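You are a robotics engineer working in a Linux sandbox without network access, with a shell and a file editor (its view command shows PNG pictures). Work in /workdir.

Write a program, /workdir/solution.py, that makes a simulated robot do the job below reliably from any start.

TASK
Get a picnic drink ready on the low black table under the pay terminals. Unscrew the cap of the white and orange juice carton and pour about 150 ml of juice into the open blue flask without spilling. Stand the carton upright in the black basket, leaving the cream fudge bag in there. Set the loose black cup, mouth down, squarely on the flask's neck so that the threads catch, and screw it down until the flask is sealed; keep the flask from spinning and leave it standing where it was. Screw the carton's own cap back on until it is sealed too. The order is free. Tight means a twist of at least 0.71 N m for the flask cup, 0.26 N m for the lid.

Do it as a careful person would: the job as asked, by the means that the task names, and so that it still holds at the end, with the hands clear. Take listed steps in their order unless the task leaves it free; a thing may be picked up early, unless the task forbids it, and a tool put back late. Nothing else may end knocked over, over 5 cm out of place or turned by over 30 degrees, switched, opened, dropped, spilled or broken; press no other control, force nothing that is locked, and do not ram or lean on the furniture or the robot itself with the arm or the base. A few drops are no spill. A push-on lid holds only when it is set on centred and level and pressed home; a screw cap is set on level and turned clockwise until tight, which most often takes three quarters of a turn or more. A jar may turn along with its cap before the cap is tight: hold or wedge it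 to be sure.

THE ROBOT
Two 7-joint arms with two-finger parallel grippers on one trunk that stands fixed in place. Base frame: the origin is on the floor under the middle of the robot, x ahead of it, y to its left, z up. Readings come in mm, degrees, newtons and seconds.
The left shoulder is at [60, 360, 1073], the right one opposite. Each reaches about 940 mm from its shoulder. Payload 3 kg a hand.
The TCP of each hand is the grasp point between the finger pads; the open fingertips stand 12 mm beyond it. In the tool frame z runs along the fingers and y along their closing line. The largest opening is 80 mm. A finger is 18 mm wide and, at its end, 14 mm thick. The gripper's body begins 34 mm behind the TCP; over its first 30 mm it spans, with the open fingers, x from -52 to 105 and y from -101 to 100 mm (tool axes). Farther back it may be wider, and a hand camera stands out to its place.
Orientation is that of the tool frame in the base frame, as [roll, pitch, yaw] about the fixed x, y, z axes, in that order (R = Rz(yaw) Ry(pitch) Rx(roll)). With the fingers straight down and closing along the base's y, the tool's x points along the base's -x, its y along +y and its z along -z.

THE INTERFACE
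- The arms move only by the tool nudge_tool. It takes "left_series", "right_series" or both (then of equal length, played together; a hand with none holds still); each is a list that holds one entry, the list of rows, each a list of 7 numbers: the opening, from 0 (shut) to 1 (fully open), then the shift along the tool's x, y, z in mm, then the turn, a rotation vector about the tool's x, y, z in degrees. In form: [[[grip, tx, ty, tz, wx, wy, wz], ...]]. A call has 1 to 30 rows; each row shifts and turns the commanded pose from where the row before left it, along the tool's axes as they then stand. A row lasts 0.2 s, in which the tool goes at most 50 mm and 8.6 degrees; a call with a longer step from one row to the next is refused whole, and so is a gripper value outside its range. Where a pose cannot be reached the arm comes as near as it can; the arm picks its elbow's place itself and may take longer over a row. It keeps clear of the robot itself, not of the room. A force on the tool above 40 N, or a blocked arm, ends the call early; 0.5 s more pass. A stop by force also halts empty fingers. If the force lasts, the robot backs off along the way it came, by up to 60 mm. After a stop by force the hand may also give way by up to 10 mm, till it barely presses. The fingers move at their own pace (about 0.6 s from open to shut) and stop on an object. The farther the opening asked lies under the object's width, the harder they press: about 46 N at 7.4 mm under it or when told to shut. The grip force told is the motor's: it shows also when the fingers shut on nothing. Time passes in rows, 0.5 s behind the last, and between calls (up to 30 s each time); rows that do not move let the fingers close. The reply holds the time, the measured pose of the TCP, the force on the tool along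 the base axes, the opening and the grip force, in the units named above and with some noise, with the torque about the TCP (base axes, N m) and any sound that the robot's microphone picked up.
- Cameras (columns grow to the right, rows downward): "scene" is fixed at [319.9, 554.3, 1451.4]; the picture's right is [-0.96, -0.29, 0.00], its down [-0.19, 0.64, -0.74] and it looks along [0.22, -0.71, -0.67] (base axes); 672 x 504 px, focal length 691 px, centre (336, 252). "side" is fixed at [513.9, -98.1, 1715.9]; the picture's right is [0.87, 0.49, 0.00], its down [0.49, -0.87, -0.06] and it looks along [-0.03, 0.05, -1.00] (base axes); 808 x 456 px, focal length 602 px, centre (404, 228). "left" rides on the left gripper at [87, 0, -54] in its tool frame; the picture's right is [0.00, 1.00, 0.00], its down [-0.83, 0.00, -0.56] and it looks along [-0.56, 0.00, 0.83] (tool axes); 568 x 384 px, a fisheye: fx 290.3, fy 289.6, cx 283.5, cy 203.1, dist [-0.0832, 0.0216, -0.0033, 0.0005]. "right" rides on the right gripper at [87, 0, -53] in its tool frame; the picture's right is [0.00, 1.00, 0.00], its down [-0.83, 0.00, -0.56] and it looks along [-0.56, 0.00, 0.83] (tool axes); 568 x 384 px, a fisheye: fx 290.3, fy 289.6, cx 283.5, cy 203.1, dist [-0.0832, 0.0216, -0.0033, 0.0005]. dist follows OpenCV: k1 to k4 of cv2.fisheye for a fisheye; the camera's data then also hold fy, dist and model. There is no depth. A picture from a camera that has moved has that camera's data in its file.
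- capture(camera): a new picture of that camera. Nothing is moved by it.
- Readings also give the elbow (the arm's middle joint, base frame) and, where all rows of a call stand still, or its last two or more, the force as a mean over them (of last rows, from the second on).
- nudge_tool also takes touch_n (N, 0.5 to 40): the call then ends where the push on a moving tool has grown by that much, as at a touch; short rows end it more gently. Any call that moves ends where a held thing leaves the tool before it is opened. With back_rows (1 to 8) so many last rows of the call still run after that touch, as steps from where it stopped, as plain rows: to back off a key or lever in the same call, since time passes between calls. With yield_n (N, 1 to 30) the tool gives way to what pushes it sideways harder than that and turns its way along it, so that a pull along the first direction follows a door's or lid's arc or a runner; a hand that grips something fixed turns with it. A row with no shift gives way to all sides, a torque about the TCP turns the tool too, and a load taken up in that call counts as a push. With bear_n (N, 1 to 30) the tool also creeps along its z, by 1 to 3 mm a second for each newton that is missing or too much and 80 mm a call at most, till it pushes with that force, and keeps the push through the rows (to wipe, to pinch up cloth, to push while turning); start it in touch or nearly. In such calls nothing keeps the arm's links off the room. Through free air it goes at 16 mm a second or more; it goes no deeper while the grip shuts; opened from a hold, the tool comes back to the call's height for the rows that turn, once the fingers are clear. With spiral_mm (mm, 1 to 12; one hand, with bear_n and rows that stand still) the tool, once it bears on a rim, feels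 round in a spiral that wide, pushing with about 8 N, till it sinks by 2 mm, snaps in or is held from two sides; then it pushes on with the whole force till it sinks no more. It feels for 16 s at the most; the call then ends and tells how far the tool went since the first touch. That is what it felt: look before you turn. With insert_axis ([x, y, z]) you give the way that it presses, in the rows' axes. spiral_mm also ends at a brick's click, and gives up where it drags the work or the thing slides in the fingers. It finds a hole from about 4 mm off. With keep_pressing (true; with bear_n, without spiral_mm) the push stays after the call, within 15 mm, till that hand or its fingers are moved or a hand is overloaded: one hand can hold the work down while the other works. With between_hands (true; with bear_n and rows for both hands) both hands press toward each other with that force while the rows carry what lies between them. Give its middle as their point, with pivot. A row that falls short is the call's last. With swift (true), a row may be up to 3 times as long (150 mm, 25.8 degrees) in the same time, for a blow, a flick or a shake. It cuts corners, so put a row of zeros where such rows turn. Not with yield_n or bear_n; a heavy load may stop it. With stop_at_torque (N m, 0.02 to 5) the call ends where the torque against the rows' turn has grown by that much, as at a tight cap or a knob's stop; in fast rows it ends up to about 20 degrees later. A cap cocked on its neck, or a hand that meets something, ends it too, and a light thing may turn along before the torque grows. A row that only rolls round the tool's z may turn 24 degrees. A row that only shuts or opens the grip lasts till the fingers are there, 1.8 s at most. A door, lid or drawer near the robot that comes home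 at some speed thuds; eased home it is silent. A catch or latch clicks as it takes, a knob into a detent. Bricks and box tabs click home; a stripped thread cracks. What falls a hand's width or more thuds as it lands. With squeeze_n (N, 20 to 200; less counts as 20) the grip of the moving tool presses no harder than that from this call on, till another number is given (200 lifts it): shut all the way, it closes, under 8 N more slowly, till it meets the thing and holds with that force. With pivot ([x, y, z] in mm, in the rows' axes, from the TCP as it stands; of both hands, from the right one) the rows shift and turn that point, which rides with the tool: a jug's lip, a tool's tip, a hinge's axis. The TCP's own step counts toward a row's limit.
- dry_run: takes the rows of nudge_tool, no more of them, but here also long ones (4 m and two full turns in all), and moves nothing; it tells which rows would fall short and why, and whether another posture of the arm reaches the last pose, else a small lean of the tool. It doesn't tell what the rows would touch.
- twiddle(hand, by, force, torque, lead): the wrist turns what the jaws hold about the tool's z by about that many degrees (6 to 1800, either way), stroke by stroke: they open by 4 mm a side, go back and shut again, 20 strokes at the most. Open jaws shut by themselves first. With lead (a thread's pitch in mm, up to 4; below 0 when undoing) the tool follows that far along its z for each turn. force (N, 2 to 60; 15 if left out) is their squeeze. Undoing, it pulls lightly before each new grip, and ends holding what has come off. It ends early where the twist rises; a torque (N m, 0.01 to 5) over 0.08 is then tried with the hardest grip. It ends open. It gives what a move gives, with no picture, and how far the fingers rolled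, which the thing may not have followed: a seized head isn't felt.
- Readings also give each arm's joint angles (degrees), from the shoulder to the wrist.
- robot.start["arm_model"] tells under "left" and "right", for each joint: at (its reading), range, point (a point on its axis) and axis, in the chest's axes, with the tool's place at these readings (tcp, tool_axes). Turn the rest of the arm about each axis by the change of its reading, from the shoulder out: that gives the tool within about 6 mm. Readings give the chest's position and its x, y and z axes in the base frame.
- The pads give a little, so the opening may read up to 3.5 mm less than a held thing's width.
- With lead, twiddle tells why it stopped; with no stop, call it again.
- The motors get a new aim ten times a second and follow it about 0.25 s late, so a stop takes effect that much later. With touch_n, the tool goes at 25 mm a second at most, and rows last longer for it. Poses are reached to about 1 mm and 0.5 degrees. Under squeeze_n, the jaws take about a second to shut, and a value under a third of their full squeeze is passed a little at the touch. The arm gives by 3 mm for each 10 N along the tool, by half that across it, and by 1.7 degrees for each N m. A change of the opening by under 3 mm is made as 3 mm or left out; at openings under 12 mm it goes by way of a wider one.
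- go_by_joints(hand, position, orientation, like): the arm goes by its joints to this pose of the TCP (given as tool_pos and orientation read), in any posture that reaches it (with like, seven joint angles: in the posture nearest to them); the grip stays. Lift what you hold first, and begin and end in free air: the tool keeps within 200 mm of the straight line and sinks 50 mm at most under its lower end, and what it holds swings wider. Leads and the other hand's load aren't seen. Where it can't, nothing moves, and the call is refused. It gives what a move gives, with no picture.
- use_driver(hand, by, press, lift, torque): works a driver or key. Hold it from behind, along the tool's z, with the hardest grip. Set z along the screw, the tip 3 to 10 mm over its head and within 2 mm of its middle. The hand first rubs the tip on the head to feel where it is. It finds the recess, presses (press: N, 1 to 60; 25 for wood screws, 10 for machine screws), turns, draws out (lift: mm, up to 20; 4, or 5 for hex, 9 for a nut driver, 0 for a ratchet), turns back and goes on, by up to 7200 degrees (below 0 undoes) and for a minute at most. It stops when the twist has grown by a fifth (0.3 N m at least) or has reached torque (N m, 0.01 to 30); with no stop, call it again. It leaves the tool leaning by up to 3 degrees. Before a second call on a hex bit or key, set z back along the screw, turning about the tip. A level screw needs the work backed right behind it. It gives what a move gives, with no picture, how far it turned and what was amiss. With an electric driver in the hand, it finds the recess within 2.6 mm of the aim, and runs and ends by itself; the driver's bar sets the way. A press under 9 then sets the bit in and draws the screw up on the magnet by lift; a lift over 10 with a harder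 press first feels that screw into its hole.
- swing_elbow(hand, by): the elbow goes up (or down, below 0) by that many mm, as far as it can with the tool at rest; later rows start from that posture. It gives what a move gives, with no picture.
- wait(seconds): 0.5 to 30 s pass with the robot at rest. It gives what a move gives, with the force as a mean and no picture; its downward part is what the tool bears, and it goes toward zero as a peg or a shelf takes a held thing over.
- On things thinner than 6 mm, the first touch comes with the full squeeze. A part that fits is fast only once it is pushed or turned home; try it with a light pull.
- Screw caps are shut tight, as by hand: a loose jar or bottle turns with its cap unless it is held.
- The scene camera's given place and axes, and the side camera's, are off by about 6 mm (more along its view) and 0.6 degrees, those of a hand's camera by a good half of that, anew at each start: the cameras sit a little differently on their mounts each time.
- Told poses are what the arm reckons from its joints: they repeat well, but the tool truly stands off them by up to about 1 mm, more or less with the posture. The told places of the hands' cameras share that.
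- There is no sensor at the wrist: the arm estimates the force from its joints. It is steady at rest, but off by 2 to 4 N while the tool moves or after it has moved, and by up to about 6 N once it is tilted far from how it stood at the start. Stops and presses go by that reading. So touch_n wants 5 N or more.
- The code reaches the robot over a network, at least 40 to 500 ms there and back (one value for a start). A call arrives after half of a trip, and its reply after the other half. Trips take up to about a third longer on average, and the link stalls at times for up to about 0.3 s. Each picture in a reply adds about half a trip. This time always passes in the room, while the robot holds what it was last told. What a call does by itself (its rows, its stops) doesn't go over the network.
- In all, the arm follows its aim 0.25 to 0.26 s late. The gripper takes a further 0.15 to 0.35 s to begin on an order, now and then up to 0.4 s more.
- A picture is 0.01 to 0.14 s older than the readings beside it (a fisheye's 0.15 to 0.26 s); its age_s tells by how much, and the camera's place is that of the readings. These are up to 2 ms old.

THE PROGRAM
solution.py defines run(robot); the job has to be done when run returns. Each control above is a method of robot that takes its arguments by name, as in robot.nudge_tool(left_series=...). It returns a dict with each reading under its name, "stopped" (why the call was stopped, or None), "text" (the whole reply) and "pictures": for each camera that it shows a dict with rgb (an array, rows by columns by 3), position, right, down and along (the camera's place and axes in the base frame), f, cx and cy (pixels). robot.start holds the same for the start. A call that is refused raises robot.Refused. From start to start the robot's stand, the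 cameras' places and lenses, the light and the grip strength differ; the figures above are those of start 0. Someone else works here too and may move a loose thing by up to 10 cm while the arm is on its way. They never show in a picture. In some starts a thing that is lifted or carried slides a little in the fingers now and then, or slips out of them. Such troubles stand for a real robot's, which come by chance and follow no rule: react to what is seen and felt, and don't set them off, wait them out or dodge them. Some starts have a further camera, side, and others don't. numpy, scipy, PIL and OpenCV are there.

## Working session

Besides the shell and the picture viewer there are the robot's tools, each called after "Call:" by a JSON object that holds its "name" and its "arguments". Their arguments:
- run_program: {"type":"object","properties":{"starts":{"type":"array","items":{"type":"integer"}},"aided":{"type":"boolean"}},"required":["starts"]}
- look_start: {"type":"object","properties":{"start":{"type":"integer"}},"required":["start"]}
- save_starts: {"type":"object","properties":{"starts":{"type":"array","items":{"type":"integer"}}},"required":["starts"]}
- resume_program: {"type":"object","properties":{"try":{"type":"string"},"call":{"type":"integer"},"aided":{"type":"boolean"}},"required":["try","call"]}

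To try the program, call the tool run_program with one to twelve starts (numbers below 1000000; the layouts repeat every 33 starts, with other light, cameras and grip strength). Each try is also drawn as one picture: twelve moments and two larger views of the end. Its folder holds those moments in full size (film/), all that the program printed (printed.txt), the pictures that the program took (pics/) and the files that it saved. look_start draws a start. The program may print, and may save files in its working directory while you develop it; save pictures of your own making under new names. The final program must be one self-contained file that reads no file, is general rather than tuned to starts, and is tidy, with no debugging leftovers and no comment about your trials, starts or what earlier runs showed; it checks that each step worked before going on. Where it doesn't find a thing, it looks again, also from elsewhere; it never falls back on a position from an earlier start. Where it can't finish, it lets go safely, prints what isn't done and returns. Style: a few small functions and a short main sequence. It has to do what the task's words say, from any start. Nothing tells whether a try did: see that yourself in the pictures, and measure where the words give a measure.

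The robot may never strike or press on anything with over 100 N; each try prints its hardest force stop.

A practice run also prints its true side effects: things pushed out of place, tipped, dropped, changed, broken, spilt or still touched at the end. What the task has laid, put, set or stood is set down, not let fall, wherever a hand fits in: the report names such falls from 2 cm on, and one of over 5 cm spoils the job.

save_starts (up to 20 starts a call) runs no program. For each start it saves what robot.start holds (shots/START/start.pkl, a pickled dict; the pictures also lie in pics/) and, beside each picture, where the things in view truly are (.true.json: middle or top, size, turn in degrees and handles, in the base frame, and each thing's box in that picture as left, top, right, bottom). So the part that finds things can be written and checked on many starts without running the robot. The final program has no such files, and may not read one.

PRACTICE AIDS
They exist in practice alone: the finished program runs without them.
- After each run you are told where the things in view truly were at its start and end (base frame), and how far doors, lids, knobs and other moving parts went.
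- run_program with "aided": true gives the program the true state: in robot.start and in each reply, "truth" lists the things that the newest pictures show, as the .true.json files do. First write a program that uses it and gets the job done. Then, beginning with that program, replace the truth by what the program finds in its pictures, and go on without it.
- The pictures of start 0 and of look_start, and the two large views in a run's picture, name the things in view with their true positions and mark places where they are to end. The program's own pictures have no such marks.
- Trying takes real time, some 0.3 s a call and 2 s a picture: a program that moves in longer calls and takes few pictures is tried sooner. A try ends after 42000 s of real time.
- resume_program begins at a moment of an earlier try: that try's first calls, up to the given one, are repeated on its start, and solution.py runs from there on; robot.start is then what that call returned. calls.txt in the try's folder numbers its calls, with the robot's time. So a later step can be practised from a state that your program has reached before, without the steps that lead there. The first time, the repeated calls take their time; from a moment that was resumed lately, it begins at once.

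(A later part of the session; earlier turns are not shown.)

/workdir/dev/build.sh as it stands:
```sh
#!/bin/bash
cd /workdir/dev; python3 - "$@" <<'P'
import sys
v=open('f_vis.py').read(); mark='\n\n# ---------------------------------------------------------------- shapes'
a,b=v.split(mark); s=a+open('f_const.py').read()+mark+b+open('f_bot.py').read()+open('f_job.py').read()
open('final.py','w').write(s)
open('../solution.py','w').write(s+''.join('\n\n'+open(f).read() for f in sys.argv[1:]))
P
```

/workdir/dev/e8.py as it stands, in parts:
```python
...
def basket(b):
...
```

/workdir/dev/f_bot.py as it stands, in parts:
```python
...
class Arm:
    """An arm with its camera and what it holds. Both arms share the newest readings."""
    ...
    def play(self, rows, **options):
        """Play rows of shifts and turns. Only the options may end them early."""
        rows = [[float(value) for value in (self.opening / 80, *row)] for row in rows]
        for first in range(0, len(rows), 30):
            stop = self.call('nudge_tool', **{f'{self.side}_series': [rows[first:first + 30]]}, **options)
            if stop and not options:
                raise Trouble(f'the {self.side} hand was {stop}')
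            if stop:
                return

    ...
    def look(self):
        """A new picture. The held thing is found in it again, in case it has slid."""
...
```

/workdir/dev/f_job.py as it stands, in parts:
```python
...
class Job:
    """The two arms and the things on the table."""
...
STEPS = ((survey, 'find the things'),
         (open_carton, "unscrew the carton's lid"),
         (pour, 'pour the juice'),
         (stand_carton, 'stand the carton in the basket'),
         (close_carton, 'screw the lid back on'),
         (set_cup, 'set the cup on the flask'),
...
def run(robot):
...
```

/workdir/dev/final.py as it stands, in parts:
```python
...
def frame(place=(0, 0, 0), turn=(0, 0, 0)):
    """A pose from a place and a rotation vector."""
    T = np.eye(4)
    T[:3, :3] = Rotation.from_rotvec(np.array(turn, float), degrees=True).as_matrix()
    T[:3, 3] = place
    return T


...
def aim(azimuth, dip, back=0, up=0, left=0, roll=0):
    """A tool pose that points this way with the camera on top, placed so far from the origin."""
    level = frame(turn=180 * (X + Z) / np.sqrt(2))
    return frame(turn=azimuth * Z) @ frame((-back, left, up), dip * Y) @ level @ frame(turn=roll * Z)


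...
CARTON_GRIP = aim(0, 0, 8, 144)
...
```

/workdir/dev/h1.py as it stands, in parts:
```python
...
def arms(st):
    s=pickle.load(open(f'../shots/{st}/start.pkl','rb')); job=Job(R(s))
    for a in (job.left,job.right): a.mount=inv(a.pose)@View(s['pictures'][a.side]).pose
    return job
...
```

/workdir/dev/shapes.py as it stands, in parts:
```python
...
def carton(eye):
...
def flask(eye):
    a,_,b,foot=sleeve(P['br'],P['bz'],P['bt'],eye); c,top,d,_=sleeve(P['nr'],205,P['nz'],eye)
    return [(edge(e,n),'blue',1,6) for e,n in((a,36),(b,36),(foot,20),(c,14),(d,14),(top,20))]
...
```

View /workdir/dev/pour022.png

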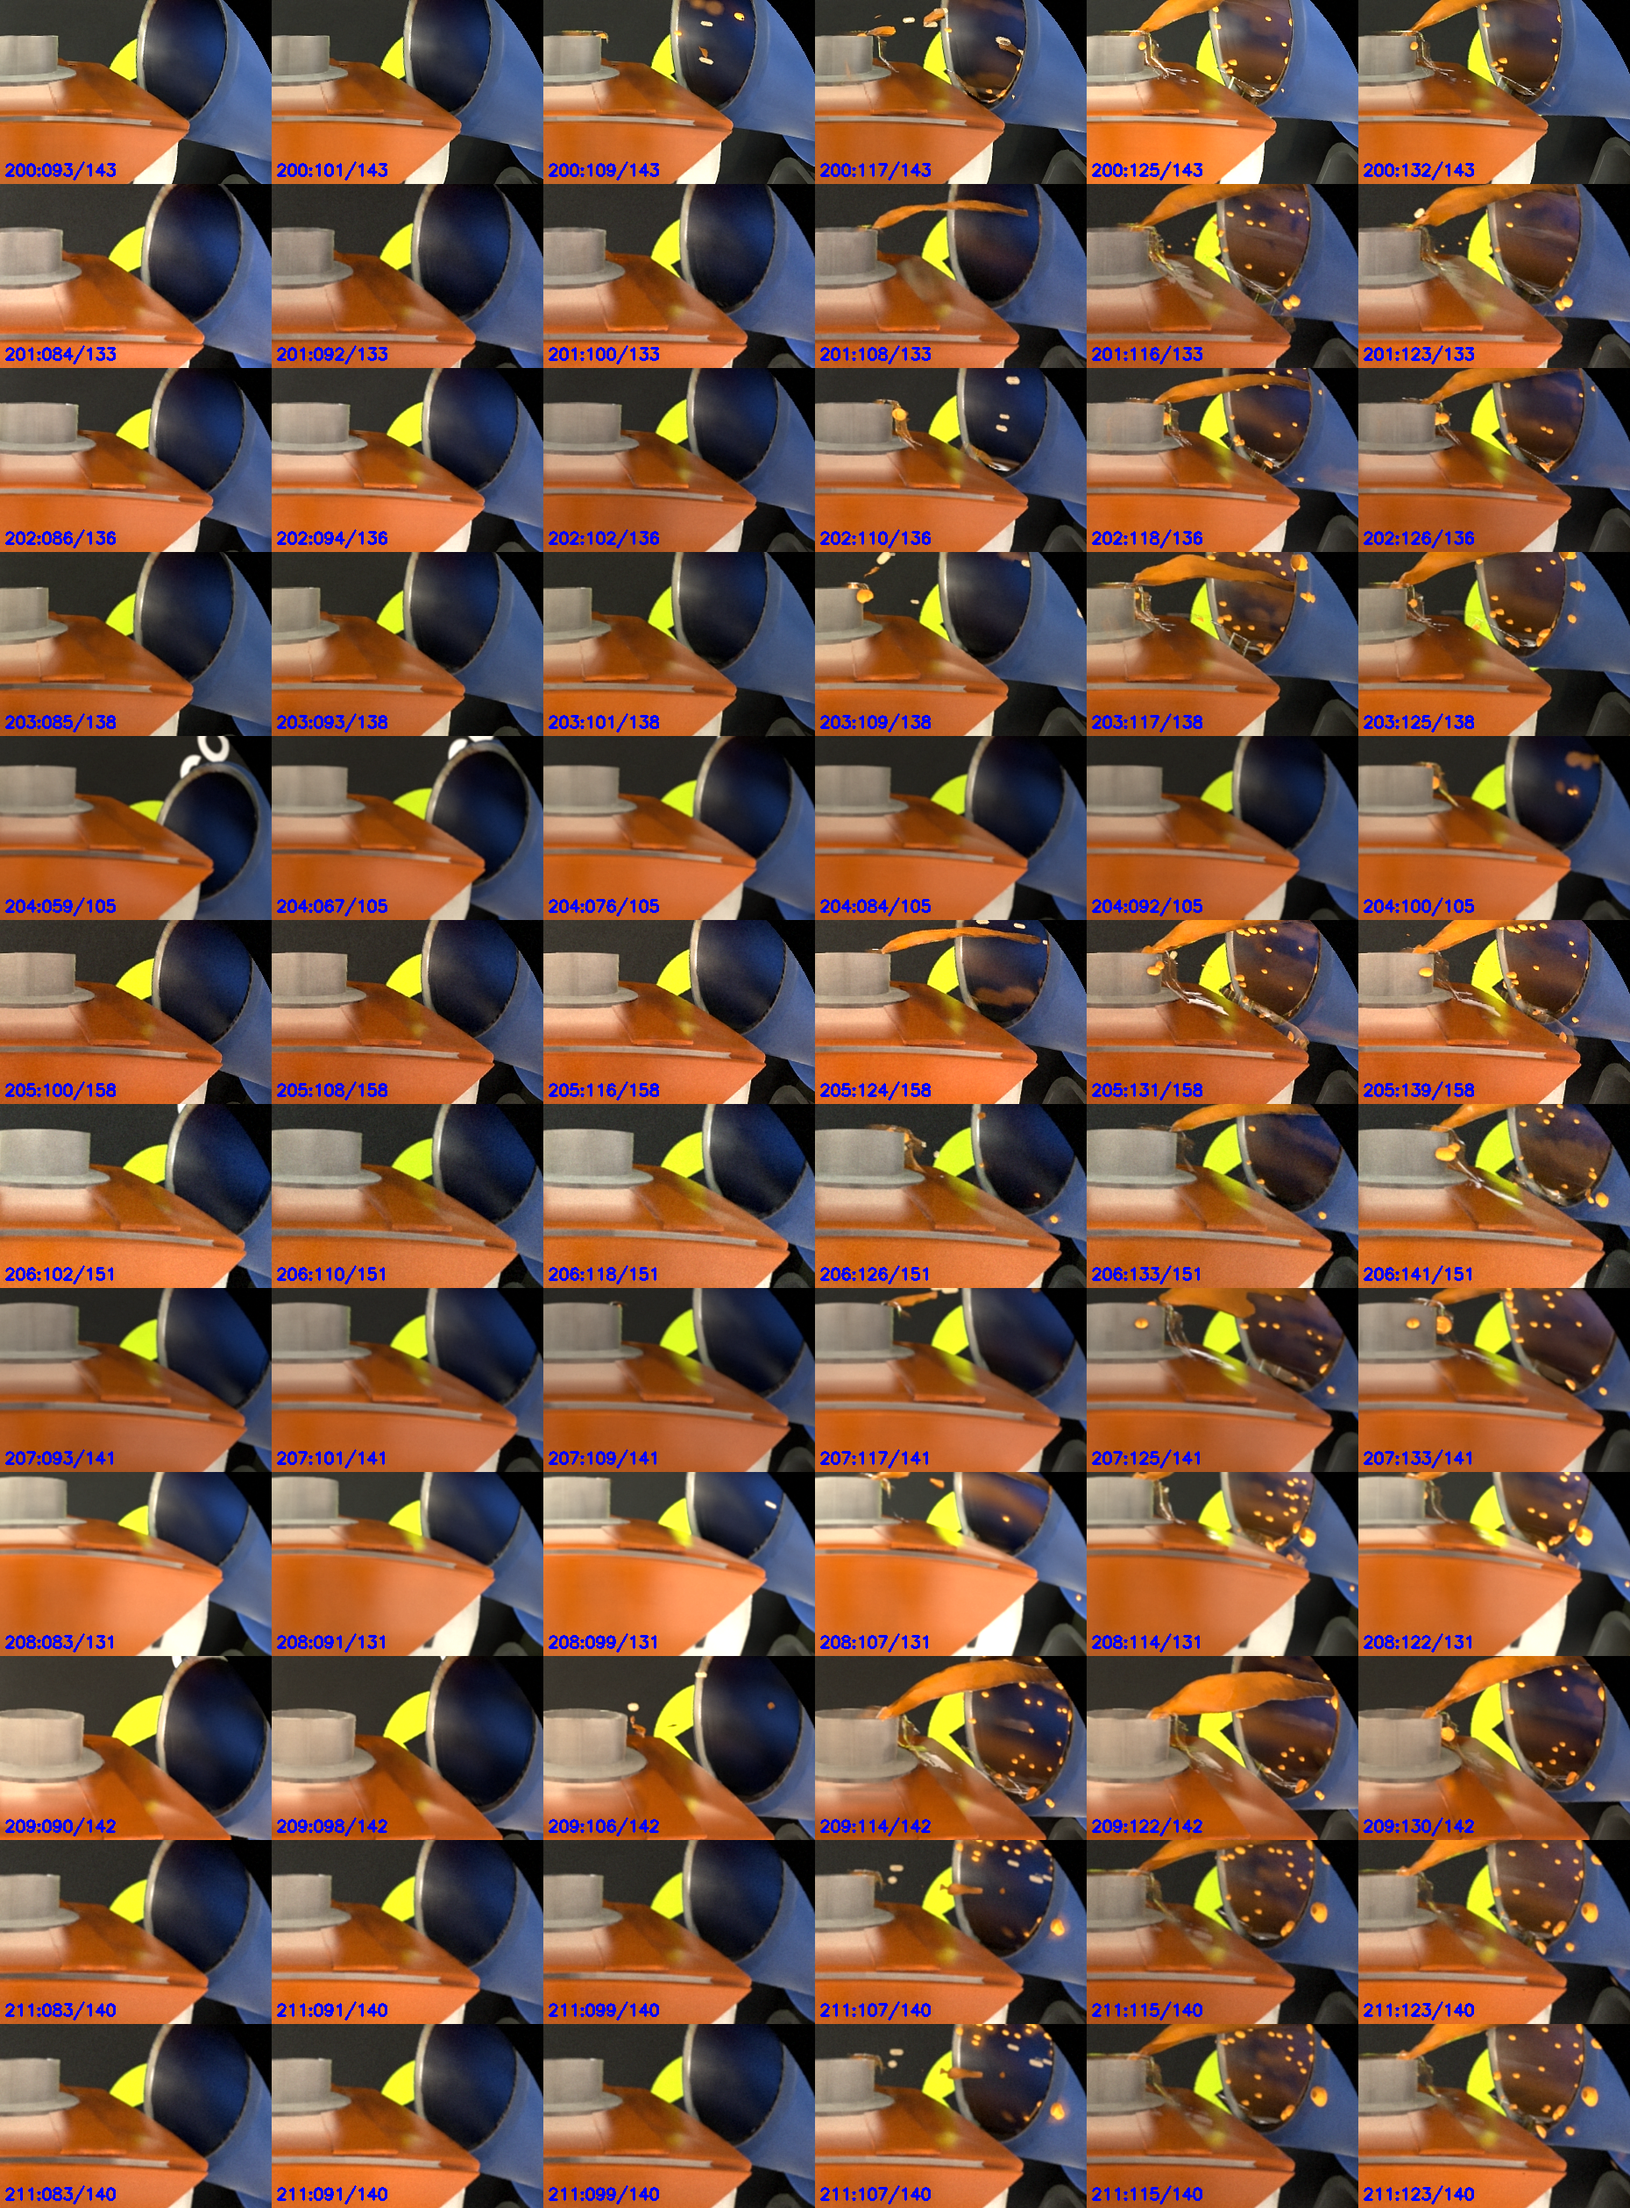

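View /workdir/dev/end022.png

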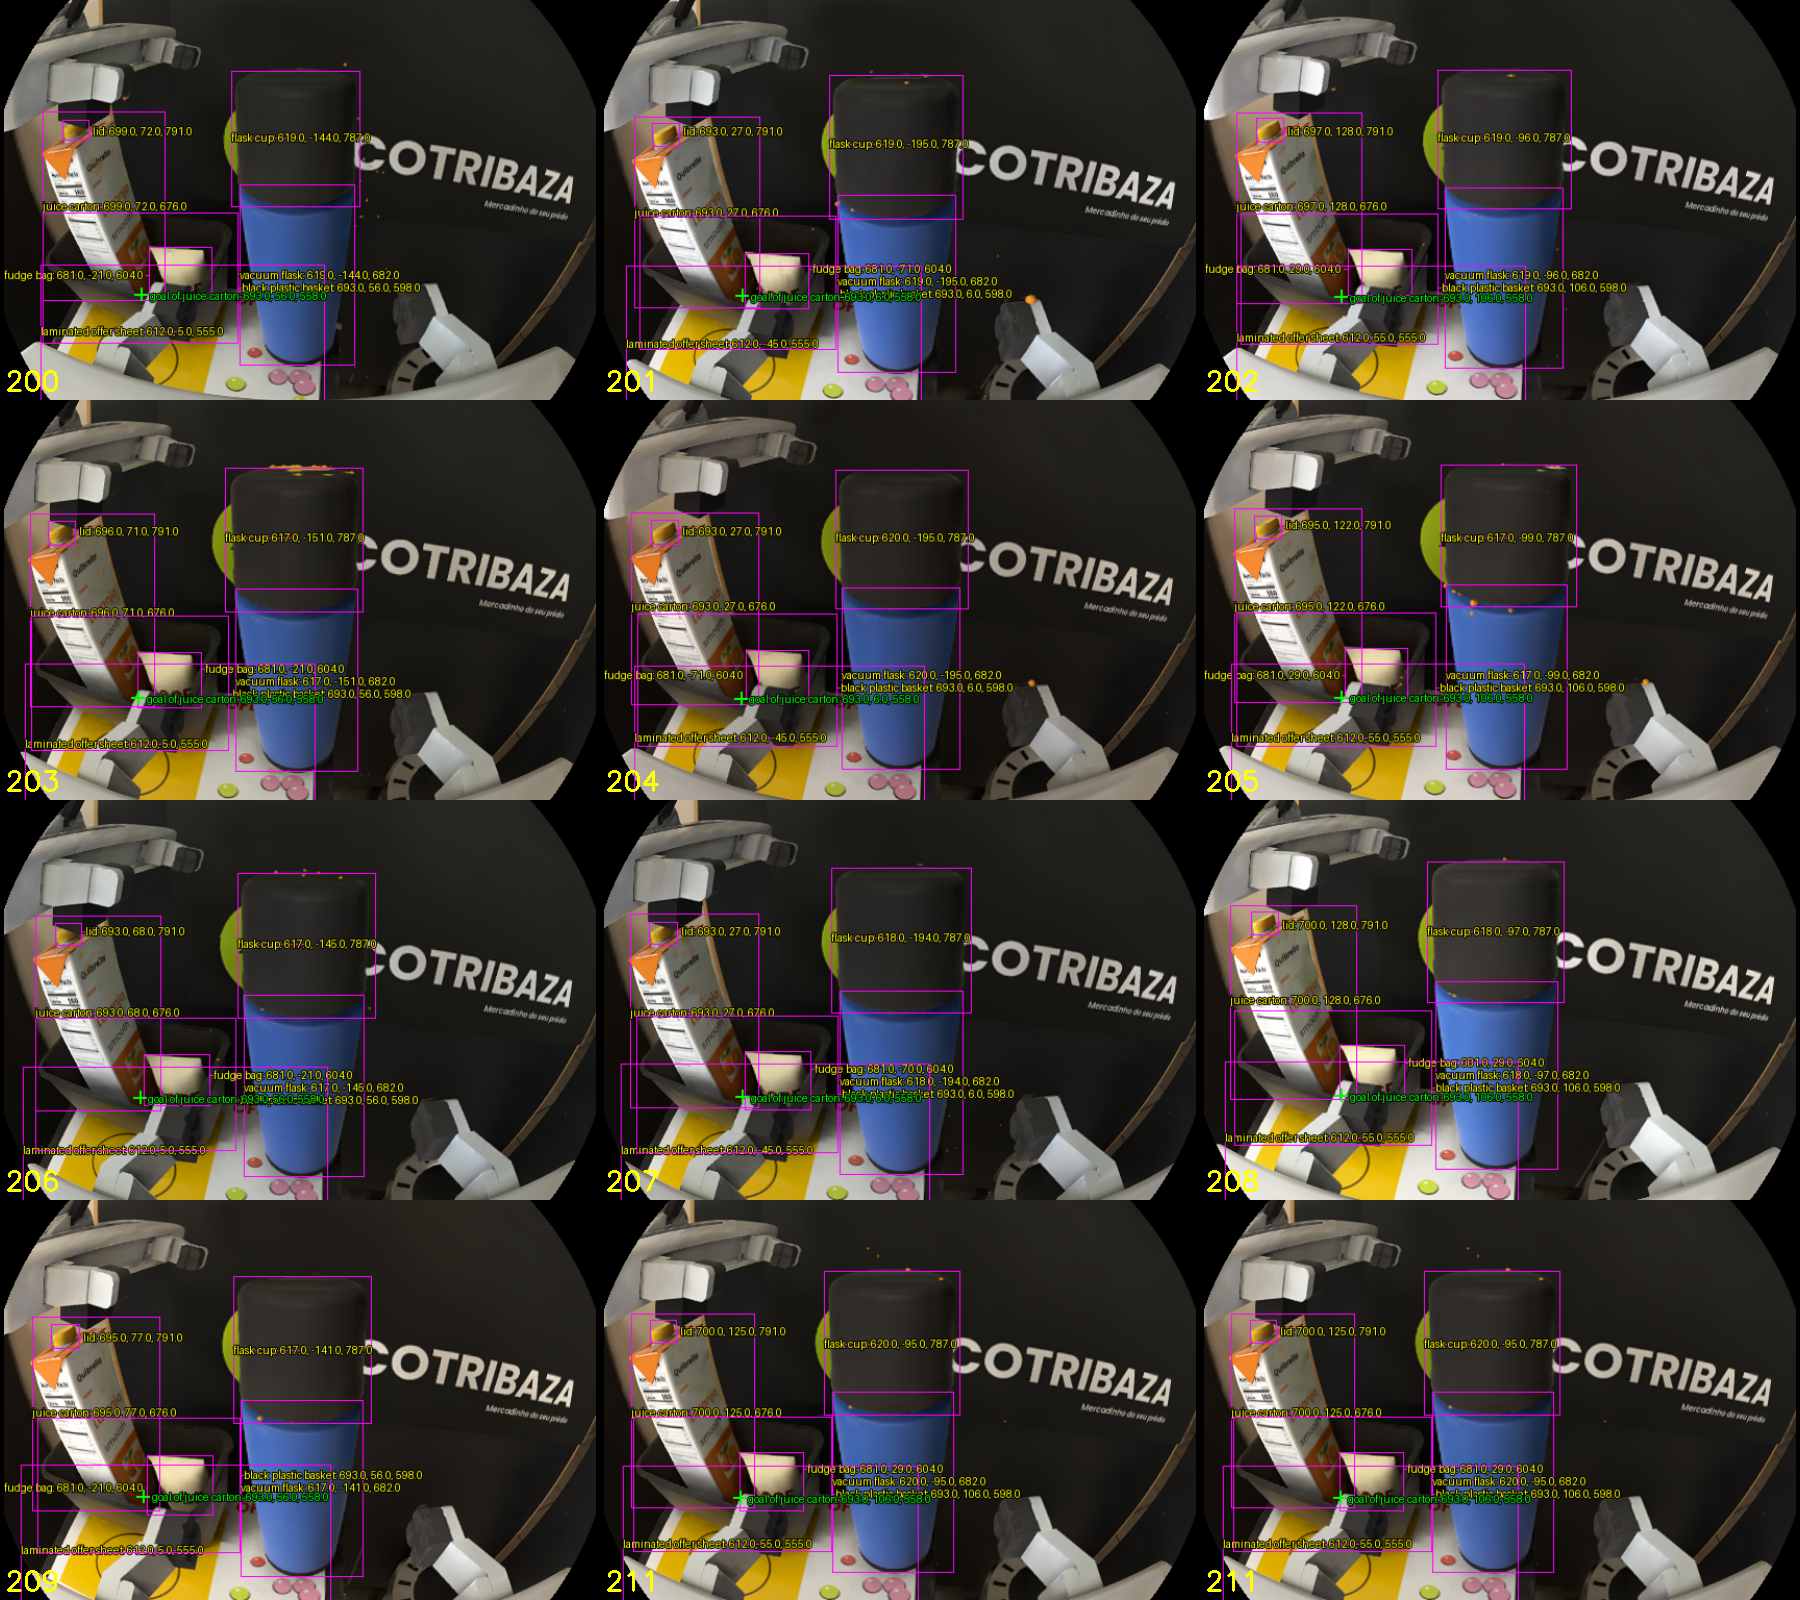

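```bash
cd /workdir/dev; python3 -W ignore - <<'P'
from h1 import *
job=arms(210)
open('x_resume.py','w').write(f'''def run(robot):
    readings = dict(robot.start); job = Job.__new__(Job)
    known = dict(left=({job.left.mend.tolist()}, {job.left.eye.tolist()}), right=({job.right.mend.tolist()}, {job.right.eye.tolist()}))
    def init(self, robot, side, readings):
        self.robot, self.side, self.readings, self.opening = robot, side, readings, 0
        self.mend, self.eye = map(np.array, known[side])
    Arm.__init__ = init; job = Job(robot)
    job.carton.pose, job.flask.pose, job.basket.pose = frame((570, 80, 555)), frame((619, -195, 555)), frame((693, 6, 555), 79 * Z)
    job.cup.pose = frame((CUPX, CUPY, 555)); job.lid.pose = frame((570, 80, 780))
    job.right.load, job.right.grasp = job.carton, inv(CARTON_GRIP)
    job.left.load, job.left.grasp = job.lid, inv(aim(120, 90, up=12)); job.left.look()
    lift = Arm.lift
    def first(self, height):
        Arm.lift = lift; lift(self, 0)
    Arm.lift = first
    for step, _ in STEPS[2:]:
        step(job)
    print('done')
''')
P
grep -h "locate cup_shape" ../runs/019_start102/log.txt | head -1; grep -h "locate basket_shape" ../runs/019_start102/log.txt | head -1;  grep -h "locate carton_shape" ../runs/019_start102/log.txt | head -1
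```

```text
   locate cup_shape 45 support 0.81 foot [514.9, -152.9, 557.5] yaw 3.45 z [-0.0, -0.0, 100.0] moved 174.96
   locate basket_shape 20 support 0.63 foot [692.3, 3.4, 557.6] yaw 75.72 z [0.0, 0.0, 100.0] moved 92.38
   locate carton_shape 90 support 0.78 foot [569.7, 80.0, 557.4] yaw 2.6 z [-0.1, -0.1, 100.0] moved 85.52
```

```bash
cd /workdir/dev; sed -i 's/CUPX, CUPY/515, -153/; s/79 \* Z/75.7 * Z/' x_resume.py; ./build.sh x_log.py x_resume.py; python3 -m py_compile ../solution.py && echo ok
```

```text
ok
```

Call:
{"name": "resume_program", "arguments": {"try": "022_start210", "call": 25, "aided": false}}

```text
start 210: the program ran to its end; ended at 514 s after 251 calls; force stops 0; side effects: none; picture: runs/024_start210/film.png
truly, at the start (base frame, mm): juice carton middle [570.0, 80.0, 672.0], turned 180.0 degrees; vacuum flask middle [619.0, -195.0, 682.0], turned -180.0 degrees; black plastic basket top [693.0, 6.0, 558.0], turned -101.0 degrees; left terminal finish key middle [616.0, -261.0, 1010.0], slid to -0.0 (shut 0.0, open 3.0); left terminal remove key middle [625.0, -233.0, 1010.0], slid to -0.0 (shut 0.0, open 3.0); left terminal cancel key middle [634.0, -206.0, 1010.0], slid to -0.0 (shut 0.0, open 3.0); right terminal cancel key middle [531.0, -519.0, 1010.0], slid to -0.0 (shut 0.0, open 3.0); right terminal remove key middle [522.0, -547.0, 1010.0], slid to -0.0 (shut 0.0, open 3.0); right terminal finish key middle [513.0, -574.0, 1010.0], slid to -0.0 (shut 0.0, open 3.0); lid middle [570.0, 80.0, 787.0], turned 180.0 degrees
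truly, at the end (base frame, mm): juice carton middle [701.0, 25.0, 676.0], turned 170.0 degrees; vacuum flask middle [621.0, -196.0, 682.0], turned 174.0 degrees; black plastic basket top [693.0, 6.0, 558.0], turned -101.0 degrees; flask cup middle [621.0, -196.0, 787.0], turned 173.0 degrees; lid middle [701.0, 25.0, 791.0], turned 73.0 degrees; left terminal cancel key middle [634.0, -206.0, 1010.0], slid to -0.0 (shut 0.0, open 3.0); left terminal remove key middle [625.0, -233.0, 1010.0], slid to -0.0 (shut 0.0, open 3.0); left terminal finish key middle [616.0, -261.0, 1010.0], slid to -0.0 (shut 0.0, open 3.0); fudge bag middle [681.0, -71.0, 604.0], turned -99.0 degrees; laminated offer sheet middle [612.0, -45.0, 555.0], turned -101.0 degrees; black plastic basket middle [693.0, 6.0, 598.0], turned -105.0 degrees; right terminal remove key middle [522.0, -547.0, 1010.0], slid to -0.0 (shut 0.0, open 3.0)
truly, parts that move: left terminal finish key slides from 0 (shut) to 3 (open) mm: -0 at the start, -0 to -0 on the way, -0 at the end; left terminal remove key slides from 0 (shut) to 3 (open) mm: -0 at the start, -0 to -0 on the way, -0 at the end; left terminal cancel key slides from 0 (shut) to 3 (open) mm: -0 at the start, -0 to -0 on the way, -0 at the end; right terminal cancel key slides from 0 (shut) to 3 (open) mm: -0 at the start, -0 to -0 on the way, -0 at the end; right terminal remove key slides from 0 (shut) to 3 (open) mm: -0 at the start, -0 to -0 on the way, -0 at the end; right terminal finish key slides from 0 (shut) to 3 (open) mm: -0 at the start, -0 to -0 on the way, -0 at the end
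Once more: the carton slid in the fingers.
gauge 130; level 132; gauge 150; level 156; Poured about 153 ml.
turned 368
done
```

```bash
cd /workdir/runs/024_start210; grep -v "^      T" log.txt | head -32 | cut -c1-210; echo ...; sed -n '/STEP set_cup/,$p' log.txt | grep -v "^      T" | cut -c1-235 | sed 's/nudge_tool//; s/_series//' | head -90
```

```text
#1 t=76.4 w=188 l capture {'camera': 'left'} -> [593.5, 320.4, 928.9] tilt 89.9 gw 26.3 gf 55.3 F [-1.8, 0.4, 0.5] Mz 0.13 0.06 
   track lid_shape support 0.88 foot [592.0, 316.0, 919.6] moved [-0.2, 0.5, 1.6] z [10.0, 40.7, 90.8]
== STEP pour
#2 t=78.7 w=193 r nudge_tool {'right_series': 2} -> [560.4, 81.0, 856.3] tilt 0.3 gw 65.1 gf 26.0 F [3.3, 0.0, -6.1] Mz 0.14 0.08 
#3 t=78.7 w=195 r capture {'camera': 'right'} -> [560.4, 81.0, 856.3] tilt 0.3 gw 65.1 gf 26.0 F [3.3, 0.0, -6.1] Mz 0.14 0.08 
   track carton_shape support 0.07 foot [567.7, 80.9, 712.7] moved [-0.2, 0.5, 0.4] z [0.3, 0.9, 100.0]
   locate carton_shape 13 support 0.74 foot [568.2, 81.0, 635.7] yaw 0.23 z [0.7, 0.2, 100.0] moved 46.59
#4 t=80.6 w=199 r nudge_tool {'right_series': 3} -> [560.9, 79.2, 855.6] tilt 0.1 gw 65.1 gf 26.5 F [3.7, 0.6, -6.1] Mz 0.14 0.03 
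#5 t=87.4 w=217 r nudge_tool {'right_series': 30, 'touch_n': 6} -> [561.1, 78.5, 801.6] tilt 0.0 gw 65.1 gf 25.9 F [3.7, 0.8, -5.9] Mz 0.14 -0.05 
#6 t=91.8 w=229 r nudge_tool {'right_series': 19, 'touch_n': 6} -> [561.3, 79.6, 774.2] tilt 0.0 gw 65.1 gf 25.7 F [4.4, 0.0, -5.1] Mz 0.13 0.11 STOP stopped in row 18 (right hand): the force on the tool change
   TEXT  ... e tool's z of: [160.0, -200.0] | chest position: [-0.0, 0.0, 1073.0] | chest axes: [[1.0, 0.0, -0.0001], [0.0, 1.0, 0.0], [0.0001, 0.0, 1.0]] | stopped in row 18 (right hand): the force on the tool
#7 t=93.1 w=233 r nudge_tool {'right_series': 1} -> [560.7, 78.7, 774.5] tilt 0.0 gw 80.0 gf 0.1 F [3.5, -0.3, -1.0] Mz 0.12 0.08 
#8 t=94.9 w=237 r nudge_tool {'right_series': 5} -> [501.0, 79.4, 773.8] tilt 0.0 gw 80.0 gf 0.1 F [5.5, 1.5, -0.5] Mz 0.12 -0.14 
#9 t=96.4 w=240 r nudge_tool {'right_series': 4} -> [485.1, 80.0, 845.6] tilt 0.0 gw 80.0 gf 0.0 F [4.1, -0.7, -2.5] Mz 0.1 0.12 
#10 t=96.4 w=242 r capture {'camera': 'right'} -> [485.1, 80.0, 845.6] tilt 0.0 gw 80.0 gf 0.0 F [4.1, -0.7, -2.5] Mz 0.1 0.12 
   locate carton_shape 1 support 1.0 foot [567.9, 81.8, 557.7] yaw 0.61 z [0.2, 0.0, 100.0] moved 5.25
   locate carton_shape 27 support 1.0 foot [567.9, 81.8, 557.6] yaw 0.61 z [0.2, 0.0, 100.0] moved 5.21
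#11 t=98.8 w=246 r nudge_tool {'right_series': 4} -> [511.0, 80.9, 765.0] tilt 0.2 gw 80.0 gf 0.0 F [4.1, 1.0, -2.0] Mz 0.1 0.03 
#12 t=98.8 w=248 r capture {'camera': 'right'} -> [511.0, 80.9, 765.0] tilt 0.2 gw 80.0 gf 0.0 F [4.1, 1.0, -2.0] Mz 0.1 0.03 
   locate carton_shape 1 support 0.93 foot [567.9, 81.2, 556.6] yaw 0.68 z [0.0, 0.1, 100.0] moved 1.34
   locate carton_shape 27 support 0.93 foot [567.9, 81.2, 556.6] yaw 0.68 z [0.0, 0.1, 100.0] moved 1.35
#13 t=101.7 w=254 r nudge_tool {'right_series': 7} -> [559.2, 81.6, 700.0] tilt 0.2 gw 80.0 gf 0.1 F [2.9, 0.2, -2.1] Mz 0.1 -0.04 
#14 t=103.4 w=259 r nudge_tool {'right_series': 1, 'squeeze_n': 28} -> [559.3, 81.8, 700.3] tilt 0.0 gw 65.7 gf 27.1 F [3.2, 0.3, -1.7] Mz 0.09 0.03 
#15 t=103.4 w=261 r capture {'camera': 'right'} -> [559.3, 81.8, 700.3] tilt 0.0 gw 65.7 gf 27.1 F [3.2, 0.3, -1.7] Mz 0.09 0.03 
   track carton_shape support 0.8 foot [570.6, 81.5, 555.3] moved [2.7, -0.4, -1.3] z [-0.7, 0.4, 100.0]
#16 t=106.4 w=270 r nudge_tool {'right_series': 9} -> [560.0, 81.8, 855.1] tilt 0.0 gw 65.7 gf 26.2 F [4.2, 0.7, -7.4] Mz 0.05 -0.01 
#17 t=106.4 w=271 r capture {'camera': 'right'} -> [560.0, 81.8, 855.1] tilt 0.0 gw 65.7 gf 26.2 F [4.2, 0.7, -7.4] Mz 0.05 -0.01 
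   track carton_shape support 0.77 foot [571.1, 81.5, 709.9] moved [1.3, -0.9, -0.2] z [-0.5, 0.5, 100.0]
#18 t=108.5 w=277 r nudge_tool {'right_series': 5} -> [500.2, 81.1, 855.7] tilt 0.0 gw 65.7 gf 26.3 F [4.6, 1.5, -6.8] Mz 0.08 -0.14 
#19 t=109.7 w=280 r nudge_tool {'right_series': 2} -> [500.3, 81.1, 855.7] tilt 0.0 gw 65.7 gf 26.6 F [4.6, 1.4, -6.9] Mz 0.08 -0.13 
#20 t=111.3 w=285 l nudge_tool {'left_series': 4} -> [679.4, 297.9, 929.1] tilt 89.9 gw 26.3 gf 55.1 F [-1.3, -1.1, 1.2] Mz -0.05 -0.09 
#21 t=111.3 w=286 l capture {'camera': 'left'} -> [679.4, 297.9, 929.1] tilt 89.9 gw 26.3 gf 55.1 F [-1.3, -1.1, 1.2] Mz -0.05 -0.09 
...
== STEP set_cup
#169 t=372.6 w=4441 r  {'right': 8} -> [443.1, -111.7, 732.9] tilt 21.9 gw 79.6 gf 0.0 F [4.0, -0.5, -1.9] Mz -0.04 -0.04 
#170 t=372.6 w=4442 r capture {'camera': 'right'} -> [443.1, -111.7, 732.9] tilt 21.9 gw 79.6 gf 0.0 F [4.0, -0.5, -1.9] Mz -0.04 -0.04 
   locate cup_shape 1 support 0.9 foot [517.4, -149.5, 555.2] yaw 2.75 z [-0.0, -0.0, 100.0] moved 4.27
   locate cup_shape 9 support 0.88 foot [517.4, -149.5, 555.2] yaw 3.02 z [-0.0, -0.0, 100.0] moved 4.23
#171 t=374.7 w=4445 r  {'right': 4} -> [469.1, -121.9, 632.2] tilt 21.8 gw 79.6 gf 0.0 F [3.4, -0.8, -2.1] Mz -0.05 0.05 
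#172 t=374.7 w=4446 r capture {'camera': 'right'} -> [469.1, -121.9, 632.2] tilt 21.8 gw 79.6 gf 0.0 F [3.4, -0.8, -2.1] Mz -0.05 0.05 
   locate cup_shape 1 support 0.91 foot [516.9, -149.8, 555.4] yaw -3.76 z [0.0, -0.1, 100.0] moved 0.59
   locate cup_shape 9 support 0.91 foot [516.9, -149.8, 555.4] yaw -3.76 z [0.0, -0.1, 100.0] moved 0.59
#173 t=376.9 w=4449 r  {'right': 5} -> [510.5, -146.1, 602.7] tilt 22.2 gw 79.6 gf 0.0 F [3.2, -1.5, -1.2] Mz -0.06 -0.01 
#174 t=378.7 w=4453 r  {'right': 1, 'squeeze_n': 28} -> [510.2, -146.0, 602.6] tilt 22.2 gw 72.0 gf 27.0 F [3.3, -0.9, -1.4] Mz -0.06 -0.08 
#175 t=381.6 w=4461 r  {'right': 11} -> [510.5, -146.5, 793.1] tilt 22.2 gw 72.0 gf 27.1 F [4.3, -0.6, -1.9] Mz -0.06 -0.29 
#176 t=381.6 w=4463 r capture {'camera': 'right'} -> [510.5, -146.5, 793.1] tilt 22.2 gw 72.0 gf 27.1 F [4.3, -0.6, -1.9] Mz -0.06 -0.29 
   track cup_shape support 0.85 foot [517.6, -149.9, 746.2] moved [0.4, 0.4, 0.3] z [-1.1, -0.1, 100.0]
#177 t=383.1 w=4465 r  {'right': 2} -> [493.6, -120.9, 804.5] tilt 22.3 gw 72.0 gf 27.3 F [4.3, -0.8, -1.3] Mz -0.01 -0.23 
#178 t=383.1 w=4467 r capture {'camera': 'right'} -> [493.6, -120.9, 804.5] tilt 22.3 gw 72.0 gf 27.3 F [4.3, -0.8, -1.3] Mz -0.01 -0.23 
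   track cup_shape support 0.86 foot [500.8, -125.0, 758.1] moved [0.9, -0.5, 0.5] z [-0.9, 0.8, 100.0]
   locate flask_shape 1 support 0.82 foot [618.5, -193.7, 555.2] yaw -0.91 z [0.0, -0.2, 100.0] moved 0.94
   locate flask_shape 9 support 0.83 foot [618.6, -193.8, 555.2] yaw -0.89 z [0.0, -0.2, 100.0] moved 0.9
#179 t=385.0 w=4470 r  {'right': 2} -> [515.4, -134.1, 789.5] tilt 21.8 gw 72.0 gf 26.8 F [3.5, 1.4, -1.9] Mz 0.0 -0.33 
#180 t=385.0 w=4472 r capture {'camera': 'right'} -> [515.4, -134.1, 789.5] tilt 21.8 gw 72.0 gf 26.8 F [3.5, 1.4, -1.9] Mz 0.0 -0.33 
   track cup_shape support 0.9 foot [522.7, -137.3, 742.3] moved [0.4, 0.4, -0.9] z [-1.6, 0.0, 100.0]
   locate flask_shape 1 support 0.82 foot [618.0, -193.7, 555.5] yaw -0.95 z [0.0, -0.2, 100.0] moved 0.79
   locate flask_shape 9 support 0.82 foot [618.0, -193.7, 555.5] yaw -0.95 z [0.0, -0.2, 100.0] moved 0.79
#181 t=387.6 w=4477 r  {'right': 5} -> [529.1, -143.5, 874.5] tilt 22.0 gw 72.0 gf 27.0 F [4.2, -0.2, -2.3] Mz -0.01 -0.18 
#182 t=387.6 w=4478 r capture {'camera': 'right'} -> [529.1, -143.5, 874.5] tilt 22.0 gw 72.0 gf 27.0 F [4.2, -0.2, -2.3] Mz -0.01 -0.18 
   track cup_shape support 0.91 foot [536.6, -146.7, 828.4] moved [0.8, -0.1, 1.2] z [-1.4, -0.7, 100.0]
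#183 t=389.8 w=4482 r  {'right': 5} -> [611.6, -190.9, 866.1] tilt 22.0 gw 72.0 gf 27.2 F [4.2, -1.8, -1.1] Mz 0.0 0.04 
#184 t=389.8 w=4484 r capture {'camera': 'right'} -> [611.6, -190.9, 866.1] tilt 22.0 gw 72.0 gf 27.2 F [4.2, -1.8, -1.1] Mz 0.0 0.04 
   track cup_shape support 0.88 foot [619.3, -194.9, 818.4] moved [1.0, -0.1, -1.6] z [-2.0, 2.1, 100.0]
#185 t=391.3 w=4487 r  {'right': 2} -> [611.5, -191.1, 865.1] tilt 22.0 gw 72.0 gf 27.5 F [4.8, -1.3, -1.1] Mz 0.0 -0.02 
#186 t=398.1 w=4500 r  {'right': 30, 'touch_n': 6} -> [613.0, -191.8, 813.0] tilt 22.0 gw 72.0 gf 27.2 F [3.6, 1.5, -2.0] Mz 0.0 -0.18 
#187 t=400.2 w=4506 r  {'right': 8, 'touch_n': 6} -> [613.6, -192.0, 805.5] tilt 21.8 gw 72.0 gf 26.7 F [3.9, -1.8, 0.1] Mz 0.01 0.0 STOP stopped in row 7 (right hand): the force on the tool changed by as much as was a
   TEXT  ... about the tool's z of: [140.0, -190.0] | chest position: [-0.1, 0.0, 1073.0] | chest axes: [[1.0, 0.0, 0.0], [0.0, 1.0, 0.0], [0.0, 0.0, 1.0]] | stopped in row 7 (right hand): the force on the tool changed by as much as wa
#188 t=401.4 w=4508 r  {'right': 1} -> [613.4, -192.0, 805.4] tilt 21.8 gw 80.0 gf 0.2 F [3.6, -2.0, 0.2] Mz 0.01 0.04 
#189 t=403.1 w=4511 r  {'right': 5} -> [556.8, -159.9, 831.2] tilt 21.8 gw 80.0 gf 0.2 F [3.2, -1.8, -0.9] Mz 0.01 0.03 
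== STEP seal_flask
#190 t=405.1 w=4514 r  {'right': 6} -> [517.9, -184.6, 740.1] tilt 0.3 gw 80.0 gf 0.0 F [2.4, 3.1, -2.2] Mz -0.01 -0.32 
#191 t=405.1 w=4515 r capture {'camera': 'right'} -> [517.9, -184.6, 740.1] tilt 0.3 gw 80.0 gf 0.0 F [2.4, 3.1, -2.2] Mz -0.01 -0.32 
   locate cupped_shape 1 support 0.94 foot [620.3, -195.1, 556.3] yaw 3.09 z [-0.3, -0.1, 100.0] moved 2.52
   locate cupped_shape 9 support 0.94 foot [620.4, -195.1, 556.3] yaw 4.52 z [-0.3, -0.2, 100.0] moved 2.57
#192 t=407.2 w=4518 r  {'right': 4} -> [545.4, -189.7, 655.1] tilt 0.2 gw 80.0 gf 0.1 F [4.1, -0.1, -1.6] Mz 0.01 0.14 
#193 t=407.2 w=4519 r capture {'camera': 'right'} -> [545.4, -189.7, 655.1] tilt 0.2 gw 80.0 gf 0.1 F [4.1, -0.1, -1.6] Mz 0.01 0.14 
   locate cupped_shape 1 support 0.75 foot [619.0, -195.5, 555.8] yaw 1.09 z [-0.1, -0.1, 100.0] moved 0.68
   locate cupped_shape 9 support 0.75 foot [619.0, -195.5, 555.8] yaw 1.09 z [-0.1, -0.1, 100.0] moved 0.68
#194 t=410.2 w=4524 r  {'right': 8} -> [611.8, -195.1, 655.2] tilt 0.2 gw 80.0 gf 0.1 F [4.5, 1.6, -2.8] Mz 0.02 -0.21 
#195 t=412.1 w=4527 r  {'right': 1, 'squeeze_n': 200} -> [611.8, -195.0, 655.2] tilt 0.0 gw 73.1 gf 57.3 F [3.9, 1.1, 0.2] Mz 0.01 -0.18 
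#196 t=413.5 w=4531 l  {'left': 1} -> [593.1, 320.4, 929.4] tilt 90.0 gw 80.0 gf 0.1 F [0.0, 0.2, 3.1] Mz 0.02 -0.27 
#197 t=416.4 w=4539 l go_by_joints {'hand': 'left', 'position': [619.0, -26.0, 890.0], 'orientation': [180.0, -70.0, -90.0], 'like': [0, 26, -5, 135, 85, 94, 18]} -> [618.6, -25.4, 889.9] tilt 19.9 gw 80.0 gf 0.0 F [-0.1, 1.9, 2.4] Mz 
#198 t=417.5 w=4542 l  {'left': 2} -> [619.0, -25.9, 889.7] tilt 20.0 gw 80.0 gf 0.0 F [-0.2, 1.6, 1.7] Mz 0.1 -0.19 
#199 t=417.5 w=4543 l capture {'camera': 'left'} -> [619.0, -25.9, 889.7] tilt 20.0 gw 80.0 gf 0.0 F [-0.2, 1.6, 1.7] Mz 0.1 -0.19 
   locate cupped_shape 1 support 0.9 foot [620.6, -195.0, 555.9] yaw -1.05 z [0.0, -0.1, 100.0] moved 1.94
   locate cupped_shape 9 support 0.9 foot [620.7, -195.1, 555.9] yaw -0.87 z [0.0, -0.1, 100.0] moved 1.93
#200 t=419.8 w=4549 l  {'left': 5} -> [604.0, -134.3, 827.9] tilt 19.9 gw 80.0 gf 0.0 F [0.2, 2.0, 2.7] Mz 0.14 -0.26 
#201 t=419.8 w=4550 l capture {'camera': 'left'} -> [604.0, -134.3, 827.9] tilt 19.9 gw 80.0 gf 0.0 F [0.2, 2.0, 2.7] Mz 0.14 -0.26 
   locate cupped_shape 1 support 0.86 foot [620.5, -194.3, 555.8] yaw -0.34 z [0.0, -0.3, 100.0] moved 1.05
   locate cupped_shape 9 support 0.86 foot [620.5, -194.3, 555.8] yaw -0.34 z [0.0, -0.3, 100.0] moved 1.05
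#202 t=422.1 w=4556 l  {'left': 5} -> [618.8, -188.6, 807.7] tilt 20.4 gw 80.0 gf 0.0 F [-0.5, 2.0, 2.0] Mz 0.15 -0.24 
#203 t=424.0 w=4561 l  {'left': 1, 'squeeze_n': 200} -> [618.6, -188.5, 807.8] tilt 20.3 gw 71.4 gf 56.7 F [-0.5, 1.6, 1.6] Mz 0.16 -0.16 
#204 t=427.2 w=4572 l  {'left': 12, 'stop_at_torque': 0.55} -> [623.8, -189.1, 807.2] tilt 20.3 gw 71.4 gf 56.8 F [-3.6, -0.6, -0.1] Mz 0.32 -0.19 
#205 t=428.5 w=4577 l  {'left': 1} -> [623.8, -189.1, 807.3] tilt 20.3 gw 80.0 gf 0.0 F [-2.9, -0.2, -0.5] Mz 0.3 -0.25 
#206 t=430.9 w=4583 l  {'left': 8} -> [617.9, -187.9, 806.4] tilt 20.2 gw 80.0 gf 0.1 F [0.3, 1.8, 2.5] Mz 0.23 -0.25 
#207 t=432.8 w=4588 l  {'left': 1, 'squeeze_n': 200} -> [619.1, -188.0, 807.3] tilt 20.0 gw 71.9 gf 57.0 F [0.5, 0.3, 2.4] Mz 0.2 -0.21 
#208 t=435.9 w=4599 l  {'left': 12, 'stop_at_torque': 0.55} -> [623.7, -188.2, 806.6] tilt 20.0 gw 71.9 gf 57.3 F [-0.8, -2.3, 3.3] Mz 0.16 0.01 
#209 t=437.9 w=4605 l  {'left': 1} -> [623.6, -188.4, 806.4] tilt 20.0 gw 80.0 gf 0.0 F [-1.4, -0.4, 0.8] Mz 0.14 -0.07 
#210 t=440.2 w=4612 l  {'left': 8} -> [618.4, -188.4, 806.0] tilt 19.9 gw 80.0 gf 0.2 F [-0.2, 0.3, 0.9] Mz 0.34 -0.07 
#211 t=442.1 w=4617 l  {'left': 1, 'squeeze_n': 200} -> [618.6, -188.2, 805.9] tilt 19.9 gw 72.7 gf 56.7 F [0.2, 0.1, 1.0] Mz 0.34 -0.06 
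#212 t=445.2 w=4627 l  {'left': 12, 'stop_at_torque': 0.55} -> [622.9, -188.1, 805.6] tilt 20.0 gw 72.7 gf 56.7 F [0.3, -2.9, 3.6] Mz 0.29 -0.23 
#213 t=446.4 w=4630 l  {'left': 1} -> [622.5, -188.3, 804.4] tilt 20.0 gw 80.0 gf 0.1 F [0.3, 0.6, 1.6] Mz 0.12 -0.19 
#214 t=448.8 w=4636 l  {'left': 8} -> [619.0, -188.1, 807.3] tilt 20.2 gw 80.0 gf 0.1 F [0.0, 0.7, 1.5] Mz 0.05 -0.19 
#215 t=450.6 w=4642 l  {'left': 1, 'squeeze_n': 200} -> [619.0, -188.0, 807.3] tilt 20.1 gw 71.8 gf 56.3 F [-1.4, 1.4, 2.1] Mz 0.14 -0.18 
#216 t=453.8 w=4652 l  {'left': 12, 'stop_at_torque': 0.55} -> [624.3, -188.7, 806.7] tilt 20.1 gw 71.8 gf 57.2 F [-2.3, -1.5, 4.8] Mz 0.15 -0.23 
#217 t=455.0 w=4655 l  {'left': 1} -> [624.1, -188.4, 805.3] tilt 20.1 gw 80.0 gf 0.0 F [-1.9, 0.9, 0.7] Mz 0.3 -0.23 
#218 t=457.3 w=4661 l  {'left': 8} -> [618.6, -188.9, 806.3] tilt 20.0 gw 80.0 gf 0.0 F [0.2, 2.1, 2.2] Mz 0.02 -0.24 
#219 t=459.2 w=4666 l  {'left': 1, 'squeeze_n': 200} -> [618.9, -188.7, 806.3] tilt 20.0 gw 71.6 gf 57.2 F [0.8, 2.1, 2.2] Mz 0.02 -0.3 
#220 t=462.4 w=4678 l  {'left': 12, 'stop_at_torque': 0.55} -> [623.3, -188.9, 805.6] tilt 20.0 gw 71.6 gf 57.0 F [-1.1, -1.0, 4.8] Mz 0.21 -0.13 
#221 t=463.7 w=4682 l  {'left': 1} -> [623.2, -188.2, 804.3] tilt 19.7 gw 80.0 gf 0.1 F [-0.3, -0.2, -0.2] Mz 0.04 -0.17 
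#222 t=466.1 w=4688 l  {'left': 8} -> [618.8, -188.9, 806.2] tilt 19.9 gw 80.0 gf 0.0 F [0.7, 1.5, 2.6] Mz 0.13 -0.17 
#223 t=467.9 w=4693 l  {'left': 1, 'squeeze_n': 200} -> [619.0, -189.0, 806.5] tilt 19.9 gw 72.7 gf 57.0 F [0.4, 1.9, 2.9] Mz 0.12 -0.17 
#224 t=471.1 w=4703 l  {'left': 12, 'stop_at_torque': 0.55} -> [623.2, -189.4, 806.0] tilt 19.9 gw 72.7 gf 57.5 F [0.0, -0.9, 3.7] Mz 0.35 -0.32 
#225 t=472.5 w=4707 l  {'left': 1} -> [623.7, -188.4, 804.8] tilt 20.0 gw 80.0 gf 0.1 F [-0.6, 0.4, 1.5] Mz 0.2 -0.26 
#226 t=474.8 w=4713 l  {'left': 8} -> [618.4, -189.0, 805.2] tilt 19.9 gw 80.0 gf 0.0 F [0.9, 1.3, 1.9] Mz 0.08 -0.34 
#227 t=476.7 w=4719 l  {'left': 1, 'squeeze_n': 200} -> [618.9, -188.8, 805.2] tilt 19.9 gw 71.9 gf 56.6 F [1.3, 1.0, 1.8] Mz 0.14 -0.32 
#228 t=479.8 w=4729 l  {'left': 12, 'stop_at_torque': 0.55} -> [623.6, -189.6, 804.5] tilt 20.0 gw 71.9 gf 56.9 F [-0.5, -0.5, 3.6] Mz 0.28 -0.15 
#229 t=481.0 w=4732 l  {'left': 1} -> [623.0, -188.6, 803.6] tilt 20.0 gw 80.0 gf 0.0 F [-1.6, 1.1, 1.9] Mz 0.3 -0.19 
#230 t=483.3 w=4739 l  {'left': 8} -> [619.3, -188.3, 804.1] tilt 19.6 gw 80.0 gf 0.1 F [-0.5, 1.3, 1.2] Mz 0.16 -0.07 
#231 t=485.1 w=4744 l  {'left': 1, 'squeeze_n': 200} -> [618.9, -188.5, 804.0] tilt 19.6 gw 71.5 gf 56.7 F [-0.1, 1.1, 1.1] Mz 0.13 -0.12 
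#232 t=488.8 w=4757 l  {'left': 12, 'stop_at_torque': 0.55} -> [623.9, -189.5, 803.7] tilt 19.7 gw 71.5 gf 56.4 F [-2.2, 1.2, 2.8] Mz 0.21 0.14 STOP stopped in row 12 (left hand): the torque grew by the amount asked; t
   TEXT  ... w: [280.9, -122.1, 1112.2] | left joints allow a turn about the tool's z of: [260.0, -60.0] | chest position: [-0.1, 0.0, 1073.0] | chest axes: [[1.0, 0.0, 0.0], [0.0, 1.0, 0.0], [0.0, 0.0, 1.0]] | stopped in row 12 (left 
#233 t=490.1 w=4761 l  {'left': 1} -> [623.9, -189.5, 803.6] tilt 19.7 gw 80.0 gf 0.1 F [-1.5, 0.2, 1.8] Mz 0.28 -0.06 
```

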